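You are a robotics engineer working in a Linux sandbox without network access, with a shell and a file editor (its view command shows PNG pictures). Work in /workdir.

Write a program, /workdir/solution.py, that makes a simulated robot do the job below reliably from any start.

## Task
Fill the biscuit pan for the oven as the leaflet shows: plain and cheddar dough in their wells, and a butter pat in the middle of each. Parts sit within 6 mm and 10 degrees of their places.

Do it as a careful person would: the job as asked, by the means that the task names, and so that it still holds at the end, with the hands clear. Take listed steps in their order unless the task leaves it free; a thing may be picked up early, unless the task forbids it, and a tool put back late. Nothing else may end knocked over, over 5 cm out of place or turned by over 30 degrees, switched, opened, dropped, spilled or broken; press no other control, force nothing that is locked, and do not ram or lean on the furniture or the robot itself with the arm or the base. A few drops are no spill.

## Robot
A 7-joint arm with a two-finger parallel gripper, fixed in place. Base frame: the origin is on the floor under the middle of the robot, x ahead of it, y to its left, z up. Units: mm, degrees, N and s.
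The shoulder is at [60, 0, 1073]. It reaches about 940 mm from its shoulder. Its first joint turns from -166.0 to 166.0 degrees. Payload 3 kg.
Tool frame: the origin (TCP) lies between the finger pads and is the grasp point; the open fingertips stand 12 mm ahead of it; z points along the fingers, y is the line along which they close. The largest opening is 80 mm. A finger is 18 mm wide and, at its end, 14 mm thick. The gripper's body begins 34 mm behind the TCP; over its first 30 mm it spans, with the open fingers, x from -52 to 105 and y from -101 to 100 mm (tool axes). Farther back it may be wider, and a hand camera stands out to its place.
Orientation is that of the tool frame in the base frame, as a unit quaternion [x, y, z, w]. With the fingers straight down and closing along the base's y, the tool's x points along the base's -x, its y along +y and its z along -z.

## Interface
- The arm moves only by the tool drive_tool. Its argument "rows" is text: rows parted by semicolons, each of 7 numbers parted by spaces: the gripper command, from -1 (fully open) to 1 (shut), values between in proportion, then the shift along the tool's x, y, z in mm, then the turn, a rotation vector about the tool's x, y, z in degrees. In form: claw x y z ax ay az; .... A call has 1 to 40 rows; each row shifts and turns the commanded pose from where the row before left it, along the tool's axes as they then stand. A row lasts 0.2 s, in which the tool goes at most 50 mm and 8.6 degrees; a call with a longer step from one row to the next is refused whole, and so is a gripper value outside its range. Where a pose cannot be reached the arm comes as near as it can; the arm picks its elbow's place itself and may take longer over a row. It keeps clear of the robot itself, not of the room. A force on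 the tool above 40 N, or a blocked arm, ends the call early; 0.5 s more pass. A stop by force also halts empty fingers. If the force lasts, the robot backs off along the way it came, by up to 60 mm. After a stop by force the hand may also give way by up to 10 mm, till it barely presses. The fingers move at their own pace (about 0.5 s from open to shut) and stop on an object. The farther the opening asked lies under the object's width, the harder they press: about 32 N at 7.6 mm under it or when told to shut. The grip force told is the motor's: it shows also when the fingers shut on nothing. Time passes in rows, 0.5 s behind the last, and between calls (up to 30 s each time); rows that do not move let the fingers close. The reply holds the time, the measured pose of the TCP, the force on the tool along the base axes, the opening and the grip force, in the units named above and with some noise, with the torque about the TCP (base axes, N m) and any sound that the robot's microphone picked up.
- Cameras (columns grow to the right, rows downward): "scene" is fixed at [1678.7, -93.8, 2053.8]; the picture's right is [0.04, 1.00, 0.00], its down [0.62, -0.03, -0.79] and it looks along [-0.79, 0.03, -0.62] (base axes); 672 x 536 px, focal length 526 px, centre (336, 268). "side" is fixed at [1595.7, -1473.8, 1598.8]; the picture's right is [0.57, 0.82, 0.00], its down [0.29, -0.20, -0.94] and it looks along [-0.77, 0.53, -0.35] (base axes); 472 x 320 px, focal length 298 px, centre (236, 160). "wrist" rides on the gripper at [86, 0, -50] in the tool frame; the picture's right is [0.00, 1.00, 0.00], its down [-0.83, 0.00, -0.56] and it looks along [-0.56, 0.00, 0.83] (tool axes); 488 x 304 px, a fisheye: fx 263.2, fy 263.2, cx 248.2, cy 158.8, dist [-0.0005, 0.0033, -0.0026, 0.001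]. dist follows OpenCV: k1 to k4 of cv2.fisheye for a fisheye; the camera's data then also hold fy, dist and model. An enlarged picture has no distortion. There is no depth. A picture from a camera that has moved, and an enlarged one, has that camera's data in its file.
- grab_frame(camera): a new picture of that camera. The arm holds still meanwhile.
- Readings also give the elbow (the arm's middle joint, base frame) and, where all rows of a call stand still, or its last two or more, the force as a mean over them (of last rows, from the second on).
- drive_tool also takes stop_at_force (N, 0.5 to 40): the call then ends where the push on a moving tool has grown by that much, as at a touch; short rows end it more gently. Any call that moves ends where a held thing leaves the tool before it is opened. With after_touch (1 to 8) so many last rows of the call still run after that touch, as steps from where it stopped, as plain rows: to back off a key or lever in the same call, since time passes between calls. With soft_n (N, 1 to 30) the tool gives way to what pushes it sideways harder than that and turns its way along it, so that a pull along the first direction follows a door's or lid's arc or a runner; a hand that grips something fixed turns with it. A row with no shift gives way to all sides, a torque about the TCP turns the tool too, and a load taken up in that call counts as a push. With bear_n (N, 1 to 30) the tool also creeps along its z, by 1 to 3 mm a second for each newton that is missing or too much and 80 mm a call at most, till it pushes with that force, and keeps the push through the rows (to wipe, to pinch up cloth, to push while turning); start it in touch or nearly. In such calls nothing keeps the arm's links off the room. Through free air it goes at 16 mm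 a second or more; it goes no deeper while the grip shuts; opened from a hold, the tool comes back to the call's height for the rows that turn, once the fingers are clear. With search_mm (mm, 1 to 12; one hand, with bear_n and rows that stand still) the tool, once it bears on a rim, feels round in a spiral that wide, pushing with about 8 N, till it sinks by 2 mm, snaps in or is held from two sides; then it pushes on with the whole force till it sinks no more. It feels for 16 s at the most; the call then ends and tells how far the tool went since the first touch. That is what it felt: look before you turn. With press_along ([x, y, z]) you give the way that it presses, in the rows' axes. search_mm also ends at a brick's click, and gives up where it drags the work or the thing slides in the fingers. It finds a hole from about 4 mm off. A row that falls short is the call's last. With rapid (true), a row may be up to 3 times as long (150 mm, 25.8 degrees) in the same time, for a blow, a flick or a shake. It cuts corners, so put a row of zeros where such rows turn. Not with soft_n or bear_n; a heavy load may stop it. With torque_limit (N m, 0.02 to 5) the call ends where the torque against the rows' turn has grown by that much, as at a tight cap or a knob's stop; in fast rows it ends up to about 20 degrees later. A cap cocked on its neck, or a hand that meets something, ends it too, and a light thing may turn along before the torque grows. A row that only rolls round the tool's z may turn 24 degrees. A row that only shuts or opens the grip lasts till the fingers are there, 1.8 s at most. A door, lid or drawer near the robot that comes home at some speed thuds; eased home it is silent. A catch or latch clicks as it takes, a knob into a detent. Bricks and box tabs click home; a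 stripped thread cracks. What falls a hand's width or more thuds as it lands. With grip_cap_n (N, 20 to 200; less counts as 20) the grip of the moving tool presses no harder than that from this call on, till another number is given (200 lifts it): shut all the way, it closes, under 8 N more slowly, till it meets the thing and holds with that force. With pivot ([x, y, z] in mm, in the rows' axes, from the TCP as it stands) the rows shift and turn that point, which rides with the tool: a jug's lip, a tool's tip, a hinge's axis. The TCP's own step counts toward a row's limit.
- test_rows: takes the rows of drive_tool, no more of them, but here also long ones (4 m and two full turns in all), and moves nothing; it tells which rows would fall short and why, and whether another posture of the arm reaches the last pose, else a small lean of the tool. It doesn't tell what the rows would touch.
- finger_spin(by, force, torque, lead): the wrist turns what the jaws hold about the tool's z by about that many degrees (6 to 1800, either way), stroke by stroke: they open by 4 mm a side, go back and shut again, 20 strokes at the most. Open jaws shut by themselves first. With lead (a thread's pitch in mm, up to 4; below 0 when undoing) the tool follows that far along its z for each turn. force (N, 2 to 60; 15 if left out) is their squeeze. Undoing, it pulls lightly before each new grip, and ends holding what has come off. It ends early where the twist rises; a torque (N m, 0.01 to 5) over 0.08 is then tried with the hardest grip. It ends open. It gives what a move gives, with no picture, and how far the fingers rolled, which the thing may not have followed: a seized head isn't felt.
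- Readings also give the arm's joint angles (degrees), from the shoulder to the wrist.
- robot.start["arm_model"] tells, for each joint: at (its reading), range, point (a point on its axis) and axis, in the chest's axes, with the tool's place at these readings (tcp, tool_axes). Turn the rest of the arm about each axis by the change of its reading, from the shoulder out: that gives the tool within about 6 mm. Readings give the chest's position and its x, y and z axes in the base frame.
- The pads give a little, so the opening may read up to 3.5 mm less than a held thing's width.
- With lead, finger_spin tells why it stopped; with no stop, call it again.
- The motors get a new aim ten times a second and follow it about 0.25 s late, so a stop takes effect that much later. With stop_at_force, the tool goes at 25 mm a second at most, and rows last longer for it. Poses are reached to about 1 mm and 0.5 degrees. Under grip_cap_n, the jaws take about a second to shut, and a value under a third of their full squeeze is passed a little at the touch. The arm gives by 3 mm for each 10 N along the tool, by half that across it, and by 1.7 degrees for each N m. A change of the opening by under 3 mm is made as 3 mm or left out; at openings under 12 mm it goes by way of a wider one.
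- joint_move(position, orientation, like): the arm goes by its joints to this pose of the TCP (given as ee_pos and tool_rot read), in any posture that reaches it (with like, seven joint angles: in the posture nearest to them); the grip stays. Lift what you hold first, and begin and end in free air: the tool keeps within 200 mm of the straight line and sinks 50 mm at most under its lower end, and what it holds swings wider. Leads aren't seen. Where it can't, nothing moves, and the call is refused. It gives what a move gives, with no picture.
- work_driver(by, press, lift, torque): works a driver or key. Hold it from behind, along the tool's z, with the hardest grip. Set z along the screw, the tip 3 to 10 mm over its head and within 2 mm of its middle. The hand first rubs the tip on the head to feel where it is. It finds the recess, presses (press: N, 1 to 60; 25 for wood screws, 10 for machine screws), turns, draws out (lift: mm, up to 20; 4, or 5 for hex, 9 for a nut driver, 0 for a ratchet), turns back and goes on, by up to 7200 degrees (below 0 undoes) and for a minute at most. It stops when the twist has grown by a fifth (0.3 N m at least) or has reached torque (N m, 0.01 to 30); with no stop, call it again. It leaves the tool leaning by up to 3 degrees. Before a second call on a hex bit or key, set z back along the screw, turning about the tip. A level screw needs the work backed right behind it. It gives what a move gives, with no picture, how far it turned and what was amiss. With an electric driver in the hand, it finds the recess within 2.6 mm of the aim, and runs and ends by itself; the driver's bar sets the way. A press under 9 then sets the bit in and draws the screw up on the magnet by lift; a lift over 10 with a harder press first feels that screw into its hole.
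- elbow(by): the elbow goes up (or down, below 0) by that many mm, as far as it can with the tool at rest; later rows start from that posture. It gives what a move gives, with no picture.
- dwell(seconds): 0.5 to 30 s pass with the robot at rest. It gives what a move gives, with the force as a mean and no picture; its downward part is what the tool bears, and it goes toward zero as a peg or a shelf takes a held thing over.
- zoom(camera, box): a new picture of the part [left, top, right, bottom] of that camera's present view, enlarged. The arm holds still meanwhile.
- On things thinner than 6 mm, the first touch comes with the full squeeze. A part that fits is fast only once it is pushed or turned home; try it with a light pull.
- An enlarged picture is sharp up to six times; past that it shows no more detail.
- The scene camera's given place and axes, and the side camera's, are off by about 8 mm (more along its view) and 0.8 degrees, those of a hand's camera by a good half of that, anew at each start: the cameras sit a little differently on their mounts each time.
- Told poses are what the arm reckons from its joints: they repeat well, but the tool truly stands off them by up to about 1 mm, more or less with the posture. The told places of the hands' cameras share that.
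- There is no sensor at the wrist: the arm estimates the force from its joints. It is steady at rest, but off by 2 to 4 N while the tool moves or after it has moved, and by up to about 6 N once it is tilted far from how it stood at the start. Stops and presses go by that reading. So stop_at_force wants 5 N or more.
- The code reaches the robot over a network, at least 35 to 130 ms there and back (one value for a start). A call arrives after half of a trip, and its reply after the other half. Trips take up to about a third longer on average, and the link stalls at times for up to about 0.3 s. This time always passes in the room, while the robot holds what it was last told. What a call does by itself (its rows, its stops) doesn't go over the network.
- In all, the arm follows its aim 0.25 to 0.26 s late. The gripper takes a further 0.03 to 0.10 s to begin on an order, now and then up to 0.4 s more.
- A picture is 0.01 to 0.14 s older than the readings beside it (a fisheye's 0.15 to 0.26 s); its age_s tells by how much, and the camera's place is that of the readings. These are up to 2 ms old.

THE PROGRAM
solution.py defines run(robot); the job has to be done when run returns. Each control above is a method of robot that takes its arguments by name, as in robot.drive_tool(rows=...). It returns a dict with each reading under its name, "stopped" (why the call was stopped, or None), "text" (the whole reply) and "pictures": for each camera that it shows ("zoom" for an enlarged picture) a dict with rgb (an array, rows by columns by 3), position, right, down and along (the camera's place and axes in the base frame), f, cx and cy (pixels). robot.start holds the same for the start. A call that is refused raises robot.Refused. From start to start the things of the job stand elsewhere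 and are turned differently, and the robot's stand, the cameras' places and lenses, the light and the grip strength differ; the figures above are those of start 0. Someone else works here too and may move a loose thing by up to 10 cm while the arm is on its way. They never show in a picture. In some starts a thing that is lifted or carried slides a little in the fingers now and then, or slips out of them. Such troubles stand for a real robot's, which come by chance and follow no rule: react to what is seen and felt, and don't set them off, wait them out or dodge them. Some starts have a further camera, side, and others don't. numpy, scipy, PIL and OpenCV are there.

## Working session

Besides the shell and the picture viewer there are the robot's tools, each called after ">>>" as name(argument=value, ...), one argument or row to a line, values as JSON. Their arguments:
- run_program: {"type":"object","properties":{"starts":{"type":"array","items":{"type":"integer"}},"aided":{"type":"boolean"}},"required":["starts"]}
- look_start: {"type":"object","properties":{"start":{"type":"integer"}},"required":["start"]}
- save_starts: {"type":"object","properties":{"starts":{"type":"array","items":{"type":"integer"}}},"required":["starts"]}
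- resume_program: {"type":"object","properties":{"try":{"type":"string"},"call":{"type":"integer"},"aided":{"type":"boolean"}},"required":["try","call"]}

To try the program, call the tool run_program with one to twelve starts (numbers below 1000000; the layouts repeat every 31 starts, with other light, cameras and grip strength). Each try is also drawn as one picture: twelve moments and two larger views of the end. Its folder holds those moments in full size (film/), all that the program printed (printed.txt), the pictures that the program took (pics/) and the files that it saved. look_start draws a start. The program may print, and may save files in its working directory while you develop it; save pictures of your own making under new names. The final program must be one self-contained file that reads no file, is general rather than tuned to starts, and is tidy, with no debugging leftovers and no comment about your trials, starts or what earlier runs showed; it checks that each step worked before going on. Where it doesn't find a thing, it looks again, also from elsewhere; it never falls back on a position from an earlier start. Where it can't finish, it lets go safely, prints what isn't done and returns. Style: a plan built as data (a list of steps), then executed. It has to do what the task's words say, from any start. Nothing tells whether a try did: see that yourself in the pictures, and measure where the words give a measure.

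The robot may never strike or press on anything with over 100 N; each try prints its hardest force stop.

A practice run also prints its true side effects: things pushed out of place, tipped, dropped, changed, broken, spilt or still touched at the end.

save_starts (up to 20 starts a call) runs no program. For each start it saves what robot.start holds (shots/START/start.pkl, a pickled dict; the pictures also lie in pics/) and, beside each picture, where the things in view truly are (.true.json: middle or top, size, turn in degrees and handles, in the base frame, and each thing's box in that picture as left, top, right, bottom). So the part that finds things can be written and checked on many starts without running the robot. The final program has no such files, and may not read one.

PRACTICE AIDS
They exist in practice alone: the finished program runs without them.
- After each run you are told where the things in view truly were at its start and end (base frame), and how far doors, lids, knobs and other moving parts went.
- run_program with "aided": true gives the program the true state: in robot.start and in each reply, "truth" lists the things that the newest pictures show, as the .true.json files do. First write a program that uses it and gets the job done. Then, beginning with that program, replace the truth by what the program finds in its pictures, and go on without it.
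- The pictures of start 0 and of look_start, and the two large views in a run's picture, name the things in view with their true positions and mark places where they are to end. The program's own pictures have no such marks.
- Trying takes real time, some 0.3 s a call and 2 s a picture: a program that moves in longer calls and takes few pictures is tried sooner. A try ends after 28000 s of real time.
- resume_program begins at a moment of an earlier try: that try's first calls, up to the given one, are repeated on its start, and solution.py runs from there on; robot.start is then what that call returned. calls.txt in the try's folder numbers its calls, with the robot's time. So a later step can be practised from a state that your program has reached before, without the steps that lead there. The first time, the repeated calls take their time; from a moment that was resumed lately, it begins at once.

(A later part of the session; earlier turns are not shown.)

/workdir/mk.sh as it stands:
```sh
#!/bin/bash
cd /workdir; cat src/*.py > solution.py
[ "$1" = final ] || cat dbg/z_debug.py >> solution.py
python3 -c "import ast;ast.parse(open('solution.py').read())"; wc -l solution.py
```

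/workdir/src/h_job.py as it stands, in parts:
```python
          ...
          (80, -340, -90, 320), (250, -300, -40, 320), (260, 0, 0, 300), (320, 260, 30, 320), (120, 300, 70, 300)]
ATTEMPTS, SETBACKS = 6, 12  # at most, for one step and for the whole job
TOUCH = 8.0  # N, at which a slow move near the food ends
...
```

```bash
cd /workdir && cat src/a_base.py src/f_arm.py src/g_grasp.py
```

```text
"""Fill the biscuit pan: plain dough, then cheddar dough, then a butter pat on each.

Lengths are in mm, angles in degrees; a pose is a 4 x 4 matrix in the robot's base frame.
"""
from collections import Counter
from contextlib import suppress
from dataclasses import dataclass, field
from itertools import product

import cv2
import numpy as np
from scipy import ndimage
from scipy.spatial.transform import Rotation

# ---------------------------------------------------------------- the workplace

TABLE = 740.0
PAN_RADIUS, PAN_HEIGHT, PAN_FLOOR = 106.0, 17.0, 5.0
PAN_OUTLINE = 16.0  # height of the bevelled rim, the outline on its far side
PAN_BELLY = (105.5, 7.0)  # radius and height of the outline on its near side
WELL_RADIUS, WELL_PITCH = 31.5, 68.0
# The pan's frame lies on the table under the middle well, with x along the handle.
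HANDLE = np.array([[108.0, 15.3], [132.0, 11.3], [183.0, 14.3]])  # (x, half width)
HANDLE_TIP = 195.0
BOARD = 7.5  # thickness of the pastry board and the butter slab
# The leaflet's frame lies in the middle of its lower edge, with x the way that it leans back.
LEAFLET_WIDTH, LEAFLET_DEPTH, LEAFLET_HEIGHT = 429.0, 190.0, 265.0

# ---------------------------------------------------------------- poses


def pose(position=(0, 0, 0), turn=(0, 0, 0)):
    """The pose at a position, turned by a rotation vector."""
    matrix = np.eye(4)
    matrix[:3, :3] = cv2.Rodrigues(np.radians(np.asarray(turn, float)))[0]
    matrix[:3, 3] = position
    return matrix


def apply(matrix, points):
    return np.asarray(points, float) @ matrix[:3, :3].T + matrix[:3, 3]


def inverse(matrix):
    return np.linalg.inv(matrix)


def shifted(matrix, by):
    return pose(by) @ matrix


def turn_of(matrix):
    return Rotation.from_matrix(matrix[:3, :3]).as_rotvec(degrees=True)


def tilt_of(matrix):
    return np.degrees(np.arccos(np.clip(matrix[2, 2], -1, 1)))


def bearing(vector):
    return np.degrees(np.arctan2(vector[..., 1], vector[..., 0]))


def direction(angle):
    """Level unit vector(s) with that bearing."""
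    angle = np.radians(angle)
    return np.stack([np.cos(angle), np.sin(angle), 0 * angle], -1)


def wrap(angle, period=360):
    return (angle + period / 2) % period - period / 2


def norm(vectors):
    return np.linalg.norm(vectors, axis=-1)


def apart(first, second):
    """Level distance between two poses."""
    return norm(first[:2, 3] - second[:2, 3])


def best_of(results):
    """Of pairs of a pose and its score, the best."""
    return max(results, key=lambda result: result[1], default=(np.eye(4), 0.0))


# ---------------------------------------------------------------- the arm

DOWN = np.diag([-1.0, 1.0, -1.0, 1.0])  # fingers down, the hand camera looking along x
UPPER_ARM, FOREARM, FOREARM_DROP = 326.6, 392.8, 12.1
WRIST_BACK, WRIST_SIDE = 207.0, 88.0  # the wrist's place from the TCP: along and across the tool
RADII = (290.0, 770.0)  # from the shoulder's axis, between which an upright tool moves freely
MID_ROLL, HALF_ROLL = 45.0, 152.0  # of the last joint
CRUISE = TABLE + 60  # nothing that the hand passes over stands this high
FULL_OPENING = 80.0
GRIP_FORCE = 3.3  # enough to carry a piece, and well under what marks it
CLEAR = TABLE + LEAFLET_HEIGHT + 90  # for the TCP, where the arm changes its posture


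class Trouble(Exception):
    """Something isn't as expected, and the table has to be looked over again."""


class Short(Trouble):
    """The arm didn't get to its goal."""


def box_edges(box, spacing):
    ticks = [np.linspace(low, high, int((high - low) / spacing) + 2) for low, high in zip(*box)]
    points = np.array(list(product(*ticks)))
    return points[((points == box[0]) | (points == box[1])).sum(1) >= 2]


def hand_points(opening):
    """Points on the fingers and the gripper's body, in the tool frame."""
    finger = np.vstack([box_edges(box, 7) for box in FINGER]) + [0, opening / 2, 0]
    return np.vstack([finger, finger * [1, -1, 1], *(box_edges(box, 22) for box in BODY)])


def carried(tools, points):
    """The points at each of several poses."""
    return points @ tools[:, :3, :3].transpose(0, 2, 1) + tools[:, None, :3, 3]


def yaw_of(tool):
    return np.degrees(np.arctan2(-tool[..., 1, 0] - tool[..., 0, 1], tool[..., 1, 1] - tool[..., 0, 0]))


class Arm:
    """Moves the hand, works its fingers and takes pictures."""

    def __init__(self, robot):
        self.robot, self.state = robot, robot.start
        self.shoulder = np.add(self.state["chest position"], self.state["arm_model"]["point"][1])
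        self.opening = FULL_OPENING
        self.lens = View(self.state["pictures"]["wrist"])
        self.seat = inverse(self.tool) @ self.lens.told

    @property
    def tool(self):
        return pose(self.state["ee_pos"], Rotation.from_quat(self.state["tool_rot"]).as_rotvec(degrees=True))

    def spare_reach(self, tools):
        """How far, roughly in mm, the arm stays from its limits; negative where a pose is out of reach."""
        x, y, z, tcp = np.moveaxis(tools[..., :3, :], -1, 0)
        line = flange = tcp - WRIST_BACK * z - self.shoulder
        for _ in range(4):
            length = norm(line)
            corner = (length ** 2 + FOREARM ** 2 - UPPER_ARM ** 2) / (2 * length * FOREARM)
            pitch = np.arcsin(line[..., 2] / length) - np.arccos(np.clip(corner, -1, 1)) - np.radians(FOREARM_DROP)
            pitch = np.maximum(pitch, np.radians(-52))[..., None]  # where steeper, the elbow can swing out
            forearm = direction(bearing(line)) * np.cos(pitch) + np.sin(pitch) * [0, 0, 1]
            across = forearm - (forearm * z).sum(-1)[..., None] * z
            line = flange - WRIST_SIDE * across / norm(across)[..., None]
        roll = np.degrees(np.arctan2(-(across * y).sum(-1), -(across * x).sum(-1)))
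        return np.min([UPPER_ARM + FOREARM - 2.5 - norm(line),
                       (HALF_ROLL - abs(wrap(roll - MID_ROLL))) / 2,
                       (HALF_ROLL - abs(wrap(yaw_of(tools) - bearing(line) - MID_ROLL))) / 2,
                       np.degrees(np.arcsin(norm(across))) - 14,
                       (across * direction(bearing(line))).sum(-1) * 200,
                       norm((tcp - self.shoulder)[..., :2]) - RADII[0] + 40], 0)

    def unwound_yaw(self, tool):
        """The tool's yaw, counted so that going from one to another keeps within the last joint's range."""
        middle = bearing(tool[..., :3, 3] - self.shoulder) + MID_ROLL
        return middle + wrap(yaw_of(tool) - middle)

    def between(self, start, end, stride):
        """Poses on the straight way from start to end, at most a row apart."""
        def parts(tool):
            yaw = self.unwound_yaw(tool)
            return np.array([*tool[:3, 3], *turn_of(tool @ DOWN @ pose(turn=[0, 0, -yaw])), yaw])

        first, change = parts(start), parts(end) - parts(start)
        count = int(max(norm(change[:3]) / stride, (norm(change[3:6]) + abs(change[6])) / 8)) + 1
        return [pose(p[:3], p[3:6]) @ pose(turn=[0, 0, p[6]]) @ DOWN
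                for p in first + change * np.arange(1, count + 1)[:, None] / count]

    def rows(self, path, stride):
        rows, last = [], self.tool
        for goal in path:
            for tool in self.between(last, goal, stride):
                step, last = inverse(last) @ tool, tool
                rows.append([*step[:3, 3], *turn_of(step)])
        return rows

    def text(self, rows):
        grip = 1 - 2 * self.opening / FULL_OPENING
        return ";".join(" ".join(f"{value:.4f}" for value in (grip, *row)) for row in rows)

    def drive(self, rows, **options):
        self.state = self.robot.drive_tool(rows=self.text(rows), grip_cap_n=20, **options)

    def follow(self, path, stride=42.0, **options):
        """Go through the poses and come to rest at the last."""
        rows = self.rows(path, stride) + [np.zeros(6)] * 2
        for first in range(0, len(rows), 40):
            self.drive(rows[first:first + 40], **options)
            stop = self.state["stopped"]
            if stop and "left the tool" in stop and self.holds_something():  # it has only shifted
                nearest = np.argmin([norm(goal - self.tool).sum() for goal in path])
                return self.follow(path[nearest:], stride, **options)
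            if stop:
                raise Trouble(stop)
        miss = inverse(path[-1]) @ self.tool
        if norm(miss[:3, 3]) > 3.5 or norm(turn_of(miss)) > 3:
            raise Short(f"the arm ends {norm(miss[:3, 3]):.0f} mm and {norm(turn_of(miss)):.0f} degrees off its goal")

    def twist(self):
        """How far the upper arm is turned out of the posture with the elbow up."""
        return abs(self.state["joint angles"][2])

    def raise_elbow(self):
        if self.twist() > 20:
            self.state = self.robot.elbow(by=200)

    def untwist(self):
        """Go high up and change to the posture with the elbow up."""
        azimuth = bearing(self.tool[:3, 3] - self.shoulder)
        tool = pose([*(self.shoulder + 600 * direction(azimuth))[:2], CLEAR], [0, 0, azimuth]) @ DOWN
        with suppress(Short):
            self.follow([shifted(self.tool, [0, 0, CLEAR - self.tool[2, 3]]), tool])
        self.state = self.robot.joint_move(position=tool[:3, 3].tolist(),
                                           orientation=Rotation.from_matrix(tool[:3, :3]).as_quat().tolist(),
                                           like=[azimuth, 15, 0, 95, 0, 70, 0])

    def can_reach(self, goal):
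        return "short by" not in self.robot.test_rows(rows=self.text(self.rows([goal], 42.0)))["text"]

    def open_to(self, opening):
        self.opening = float(np.clip(opening, 0, FULL_OPENING))
        self.drive([np.zeros(6)])

    def grip(self, width):
        """Shut the fingers about a millimetre at a time until they just hold a thing of that width.

        They can't make so small a step, so each one is a wider opening and two closings of 3 mm.
        The force grows with the step, which is lengthened where the grip stays light.
        """
        self.open_to(width + 2.5)
        touches = 0
        for _ in range(16):
            touches += self.holds_something()
            if self.state["grasp_force"] > GRIP_FORCE or touches == 8 or self.state["width"] < width - 5:
                break
            for change in (5.0 - 0.15 * max(touches - 1, 0), -2.6, -2.6):
                self.open_to(self.state["width"] + change)
        if not self.holds_something():
            raise Trouble("the fingers found nothing")

    def holds_something(self):
        return self.state["grasp_force"] > GRIP_FORCE / 3.5

    def picture(self, point=None, half=0.0):
        """A view from the hand camera: all of it, or enlarged round a point."""
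        if point is None:
            picture = self.robot.grab_frame(camera="wrist")["pictures"]["wrist"]
        else:
            camera, limits = self.tool @ self.seat, np.array(self.lens.open.shape[::-1])
            size = min(int(2 * half * self.lens.picture["f"] / norm(point - camera[:3, 3])), limits.min())
            corner = np.clip(self.lens.project(point, camera) - size / 2, 0, limits - size).astype(int)
            picture = self.robot.zoom(camera="wrist", box=[*corner.tolist(), *(corner + size).tolist()])
            picture = picture["pictures"]["zoom"]
        return View(picture, self.tool, self.state["width"])

    def viewpoint(self, target, heading, distance):
        """The upright tool pose from which the hand camera looks at a point, brought within reach."""
        tool = pose(turn=[0, 0, heading]) @ DOWN
        tool[:3, 3] = target - apply(tool @ self.seat, [0, 0, distance])
        outward = (tool[:3, 3] - self.shoulder) * [1, 1, 0]
        return shifted(tool, outward * (np.clip(norm(outward), *RADII) / norm(outward) - 1))


# ---------------------------------------------------------------- choosing grasps

LEANS = (0, -12, 12, -20, 22, 30, 38, 45, 52)  # about the closing line; the camera rises with it
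STRAIGHT_IN = 12  # with more lean than this, a round is first set down nearer and taken anew
GAPS = (5.5, 3.0)  # between each open finger and the piece
RELEASE_GAP, RELEASE_HEIGHT = 2.5, 2.0


@dataclass
class Grasp:
    hold: np.ndarray  # the tool's pose in the piece's frame
    goal: np.ndarray  # where the piece is to be set down
    cost: float
    opening: float = FULL_OPENING


def holds(shape):
    """Tool poses in a piece's frame that close along its y, each with its lean and its cost."""
    for lean, offset in product(LEANS, (0, -4, 4, 6) if shape is ROUND else (0, -5, 5)):
        turn = pose(turn=[0, lean, 0]) @ DOWN
        tip = apply(turn, corners(FINGER[0]))[:, 2].min()
        yield shifted(turn, [offset, 0, -2 - tip]), lean, abs(lean) / 4 + abs(offset) ** 3 / 20


def spins(shape):
    """Turns about a piece's axis that leave it as it is."""
    return np.array([pose(turn=[0, 0, angle]) for angle in range(0, 360, 10 if shape is ROUND else 90)])


def tightness(gap, wanted):
    return np.where(gap > 0, np.maximum(wanted - gap, 0) ** 2, np.inf)


class Planner:
    """Weighs ways to take a piece and to set it down."""

    def __init__(self, arm, scene):
        self.arm, self.scene = arm, scene
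        self.failed = []  # tool poses in which something went wrong

    def cost(self, tools, opening, piece, where):
        """How awkward each tool pose is with the piece at that place: infinite where the hand won't fit."""
        cost = tightness(self.arm.spare_reach(tools), 12) / 10
        for tool in self.failed:
            cost += 15 * ((norm((tools - tool)[:, :2, 3]) < 30) & (norm((tools - tool)[:, :3, :3]).max(1) < 0.45))
        usable = np.isfinite(cost)
        if not usable.any():
            return cost
        points = carried(tools[usable], hand_points(opening))
        low = points[..., 2] < CRUISE
        to_food, to_pan, clutter = np.full((3, *low.shape), [[[np.inf]], [[np.inf]], [[0.0]]])
        to_food[low] = self.scene.food_clearance(points[low], piece)
        to_pan[low] = self.scene.pan_clearance(points[low])
        clutter[low] = self.scene.cluttered(points[low])
        to_leaflet = self.scene.leaflet_clearance(points).min(1) - 1
        floor = max(TABLE, apply(where, piece.shape.hull())[:, 2].min())
        cost[usable] += (tightness(to_food.min(1), 8) + tightness(to_pan.min(1), 5)
                         + tightness(points[..., 2].min(1) - floor, 8) / 4 + 1.5 * np.sort(clutter)[:, -10:].sum(1)
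                         + tightness(to_leaflet, 8) + tightness(to_leaflet, 44) / 25)
        return cost

    def turning(self, tools):
        """A slight preference for staying as the hand is."""
        return abs(self.arm.unwound_yaw(tools) - self.arm.unwound_yaw(self.arm.tool)) / 40

    def setting(self, piece, hold, goal):
        """The best pose in which to let go of the piece held like that, and its cost."""
        places = shifted(goal, [0, 0, RELEASE_HEIGHT]) @ spins(piece.shape)
        cost = self.cost(places @ hold, piece.shape.width + 2 * RELEASE_GAP, piece, goal)
        cost += tightness(self.scene.food_clearance(apply(places[0], piece.shape.hull()), piece).min(), 2)
        return places[(cost + self.turning(places @ hold)).argmin()], cost.min()

    def options(self, piece, seat):
        """The holds in which such a piece can be set on its seat or on a vacant spot, cheapest first."""
        def upright(spot):
            return self.setting(piece, next(holds(piece.shape))[0], spot)[1]

        spots = sorted(self.scene.vacant[piece.shape], key=upright)[:2]
        detour, rated = 15 + upright(seat), []
        for hold, lean, cost in holds(piece.shape):
            if abs(lean) <= STRAIGHT_IN or piece.shape is PAT:
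                rated.append(Grasp(hold, seat, cost + self.setting(piece, hold, seat)[1]))
            if abs(lean) > STRAIGHT_IN:
                rated += [Grasp(hold, spot, cost + detour + self.setting(piece, hold, spot)[1]) for spot in spots]
        return sorted(rated, key=lambda option: option.cost)

    def grasp(self, piece, seat):
        """The best grasp by which to bring the piece to its seat, or None."""
        best = Grasp(None, None, np.inf)
        for option, gap in product(self.options(piece, seat), GAPS):
            base = option.cost + 3 * (GAPS[0] - gap)
            if base < best.cost:
                turned, opening = spins(piece.shape) @ option.hold, piece.shape.width + 2 * gap
                tools = piece.pose @ turned
                cost = base + self.cost(tools, opening, piece, piece.pose) + self.turning(tools)
                if cost.min() < best.cost:
                    best = Grasp(turned[cost.argmin()], option.goal, cost.min(), opening)
        return best if np.isfinite(best.cost) else None
```

>>> resume_program(
  try="024_start137",
  call=574,
  aided=true,
)

```text
start 137: the program ran to its end; ended at 855 s after 117 calls; force stops 0; side effects: none; picture: runs/029_start137/film.png
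truly, at the start (base frame, mm): cast iron biscuit pan middle [548.0, -46.0, 748.0], turned -45.0 degrees; plain dough round middle [534.0, -289.0, 762.0], turned 58.0 degrees; butter pat middle [465.0, 78.0, 753.0], turned -45.0 degrees; plain dough round middle [710.0, -244.0, 762.0], turned -175.0 degrees; butter pat middle [444.0, 137.0, 753.0], turned -44.0 degrees; cheddar dough round middle [623.0, -337.0, 762.0], turned -33.0 degrees; butter pat middle [503.0, 117.0, 753.0], turned -46.0 degrees; plain dough round middle [770.0, -184.0, 762.0], turned -75.0 degrees; butter pat middle [482.0, 175.0, 753.0], turned -43.0 degrees; cheddar dough round middle [853.0, -88.0, 754.0], turned -106.0 degrees; butter pat middle [541.0, 155.0, 753.0], turned -48.0 degrees; plain dough round middle [725.0, -85.0, 762.0], turned 27.0 degrees; butter pat middle [619.0, 281.0, 746.0], turned 19.0 degrees; cheddar dough round middle [790.0, -293.0, 760.0], turned 48.0 degrees; butter pat middle [579.0, 193.0, 753.0], turned -49.0 degrees
truly, at the end (base frame, mm): cast iron biscuit pan middle [548.0, -46.0, 748.0], turned -45.0 degrees; plain dough round middle [517.0, -78.0, 759.0], turned 63.0 degrees; butter pat middle [499.0, -12.0, 779.0], turned -45.0 degrees; plain dough round middle [468.0, -126.0, 759.0], turned 170.0 degrees; butter pat middle [564.0, -30.0, 779.0], turned -45.0 degrees; cheddar dough round middle [563.0, -30.0, 759.0], turned -122.0 degrees; butter pat middle [516.0, -79.0, 779.0], turned -45.0 degrees; plain dough round middle [582.0, -96.0, 759.0], turned -60.0 degrees; butter pat middle [468.0, -126.0, 779.0], turned -45.0 degrees; cheddar dough round middle [450.0, -60.0, 759.0], turned -139.0 degrees; butter pat middle [450.0, -59.0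, 779.0], turned -45.0 degrees; plain dough round middle [499.0, -12.0, 759.0], turned 22.0 degrees; butter pat middle [582.0, -96.0, 779.0], turned -45.0 degrees; cheddar dough round middle [532.0, -141.0, 759.0], turned -36.0 degrees; butter pat middle [534.0, -141.0, 779.0], turned -45.0 degrees; pastry board middle [680.0, -214.0, 744.0], turned -45.0 degrees
The pan is filled.
calls 116 max grip 4.4 twist 57.2 real 143 cpu 33
```

```bash
cd /workdir && sed -i 's/^ATTEMPTS, SETBACKS = 6, 12 /ATTEMPTS, SETBACKS = 6, 20 /' src/h_job.py && grep -n "SETBACKS" src/h_job.py && ./mk.sh && cat dbg/z_debug.py && cat runs/029_start137/notes.txt | head -30
```

```text
14:ATTEMPTS, SETBACKS = 6, 20  # at most, for one step and for the whole job
251:        for _ in range(min(ATTEMPTS, SETBACKS - self.setbacks)):
1444 solution.py


# ======== debugging harness
import pickle, time, traceback
_run = run
LOG = []
_print = print
def NOTE(*a):
    with open('notes.txt', 'a') as f: _print(*a, file=f)
def print(*a):
    NOTE('**', *a); _print(*a)
def _kind(t): return 'plain' if 'plain' in t['name'] else 'cheddar' if 'cheddar' in t['name'] else 'butter' if t['name']=='butter pat' else None
class Spy:
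    def __init__(s, robot): s.r = robot; s.start = robot.start; s.Refused = robot.Refused; s.truth = robot.start.get('truth'); s.n = 0; s.maxf = 0; s.tw = 0; s.j = robot.start["joint angles"]
    def __getattr__(s, name):
        def call(**k):
            s.n += 1
            r = getattr(s.r, name)(**k)
            if name in ('zoom', 'grab_frame'): s.truth = r.get('truth')
            if name in ('elbow', 'joint_move') or r.get('stopped'): NOTE('      ', s.n, name, r.get('stopped'), s.j[:3], '->', r['joint angles'][:3])
            if 'joint angles' in r: s.j = r['joint angles']; s.tw = max(s.tw, abs(s.j[2]))
            if 'grasp_force' in r: s.maxf = max(s.maxf, r['grasp_force'])
            return r
        return call
def _err(spy, piece):
    T = [t for t in spy.truth or [] if _kind(t) == piece.kind]
    if not T: return ''
    t = min(T, key=lambda t: norm(piece.middle - t['centre']))
    e = piece.middle - t['centre']
    return f"err {e.round(1)} tilt {tilt_of(piece.pose):.0f}/{t['tilt']}" + (f" yaw {wrap(bearing(piece.pose[:,0])-t['yaw'],90):.1f}" if piece.kind == 'butter' else '')
def run(robot):
    if 'arm_model' not in robot.start: robot.start['arm_model'] = {'point': [None, [60, 0, 0]]}
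    if 'wrist' not in robot.start.get('pictures', {}): robot.start['pictures'] = robot.grab_frame(camera='wrist')['pictures']
    spy = Spy(robot); np.set_printoptions(precision=1, suppress=True, linewidth=200)
    tag = ['']
    pic = Arm.picture
    def picture(self, *a):
        v = pic(self, *a)
        LOG.append(dict(tag=tag[0], cam=v.picture, pos=self.state['ee_pos'], rot=self.state['tool_rot'], width=self.state['width'], truth=spy.truth, n=spy.n, extra=dict(tag[1:])))
        return v
    Arm.picture = picture
    def wrap_method(cls, name, before=None, after=None):
        f = getattr(cls, name)
        def g(self, *a, **k):
            if before: before(self, *a)
            r = f(self, *a, **k)
            if after: after(self, r, *a)
            return r
        setattr(cls, name, g)
    def settag(name):
        def b(self, *a):
            tag[:] = [name, ('mount', self.mount), ('wood', self.wood), ('pan', self.scene.pan), ('hold', self.hold), ('pieces', [(p.kind, p.pose) for p in self.scene.pieces]),
                      ('subject', next((self.scene.pieces.index(p) for p in (*a, self.held) if isinstance(p, Piece)), None))]
        return b
    def surveyed(self, r):
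        NOTE('** survey', spy.n, 'pan', self.scene.pan[:2, 3], round(bearing(self.scene.pan[:, 0]), 1), 'n', len(self.scene.pieces), 'leaflet', None if self.scene.leaflet is None else (inverse(self.scene.pan) @ self.scene.leaflet)[:2, 3])
        if self.scene.leaflet is not None and not any(l['tag'] == 'leaflet' for l in LOG):
            here = self.arm.tool
            tool = pose(turn=[0, 0, bearing(self.scene.leaflet[:, 0])]) @ pose(turn=[0, -22, 0]) @ DOWN
            tool[:3, 3] = apply(self.scene.leaflet, [96, 0, 132]) - apply(tool @ self.arm.seat, [0, 0, 470]) + tool[:3, 3]
            tool = tool @ pose(turn=[0, 0, 0])
            try:
                self.travel(tool); tag[0] = 'leaflet'; self.arm.picture(apply(self.scene.leaflet, [96, 0, 132]), 240)
            except Trouble as e: print('leaflet look', e)
            self.travel(here)
    wrap_method(Cook, 'survey', settag('survey'), surveyed)
    wrap_method(Cook, 'inspect', settag('inspect'), lambda self, r, p: NOTE('   inspect', spy.n, r, p.middle, _err(spy, p)))
    wrap_method(Cook, 'check_neighbours', settag('neighbours'))
    wrap_method(Cook, 'check_pan', settag('pan'))
    wrap_method(Cook, 'check_hold', settag('hold'), lambda self, r: NOTE('   hold', spy.n, inverse(self.hold)[:3, 3], 'F', self.arm.state['grasp_force'], _err(spy, self.held)))
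    wrap_method(Cook, 'take', None, lambda self, r, p, g: NOTE('   took', spy.n, 'lean', round(tilt_of(g.hold @ DOWN)), 'cost', round(g.cost), inverse(g.hold)[:3, 3], 'w', self.arm.state['width'], 'F', self.arm.state['grasp_force']))
    wrap_method(Cook, 'do', lambda self, s: NOTE(s, 't', self.arm.state['t']))
    t0 = time.time()
    try: _run(spy)
    except Exception: traceback.print_exc(); print(traceback.format_exc())
    print('calls', spy.n, 'max grip', spy.maxf, 'twist', spy.tw, 'real', round(time.time() - t0), 'cpu', round(time.process_time()))
    pickle.dump(LOG, open('log.pkl', 'wb'))
plain for well 0 t 697.2
       2 elbow None [43.3, 36.4, -54.9] -> [17.6, 23.5, -30.6]
       8 elbow None [31.7, -18.9, -57.2] -> [23.1, -15.5, -48.7]
       11 elbow None [25.6, 5.0, -33.5] -> [25.6, 5.0, -33.5]
       14 elbow None [11.4, 8.5, -40.5] -> [11.4, 8.5, -40.5]
       17 elbow None [20.2, 6.9, -33.8] -> [20.2, 6.9, -33.8]
       20 elbow None [20.8, 31.3, -29.8] -> [13.1, 29.4, -20.7]
** survey 34 pan [516.  -77.9] 45.0 n 14 leaflet [309.9 -59.3]
plain for well 2 t 761.2
plain for well 4 t 761.2
plain for well 6 t 761.2
cheddar for well 1 t 761.2
cheddar for well 3 t 761.2
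cheddar for well 5 t 761.2
butter for well 0 t 761.2
butter for well 1 t 761.2
butter for well 2 t 761.2
butter for well 3 t 761.2
butter for well 4 t 761.2
butter for well 5 t 761.2
butter for well 6 t 761.2
   inspect 40 True [618.9 282.  746.5] err [-0.1  1.   0.5] tilt 0/0 yaw 0.4
   inspect 45 True [618.8 281.9 746.5] err [-0.2  0.9  0.5] tilt 0/0 yaw 0.4
   took 79 lean 52 cost 119 [-6.9  0.  11.8] w 23.4 F 3.8
   hold 81 [-4.3  0.3 11.5] F 4.1 err [-0.6  0.2  1.9] tilt 2/0 yaw 0.2
       83 elbow None [21.8, 44.7, -23.3] -> [14.2, 42.9, -14.5]
   hold 86 [-4.3  0.3 11.5] F 3.6 err [ 0.2 -0.1  2.2] tilt 0/2 yaw -0.3
   inspect 90 True [581.4 -96.  779.5] err [-0.6 -0.   0.5] tilt 0/0 yaw -0.4
       109 elbow None [-2.8, -8.8, 21.5] -> [-2.8, -8.8, 21.5]
       112 elbow None [-4.2, 11.7, 20.5] -> [-4.2, 11.7, 20.5]
```

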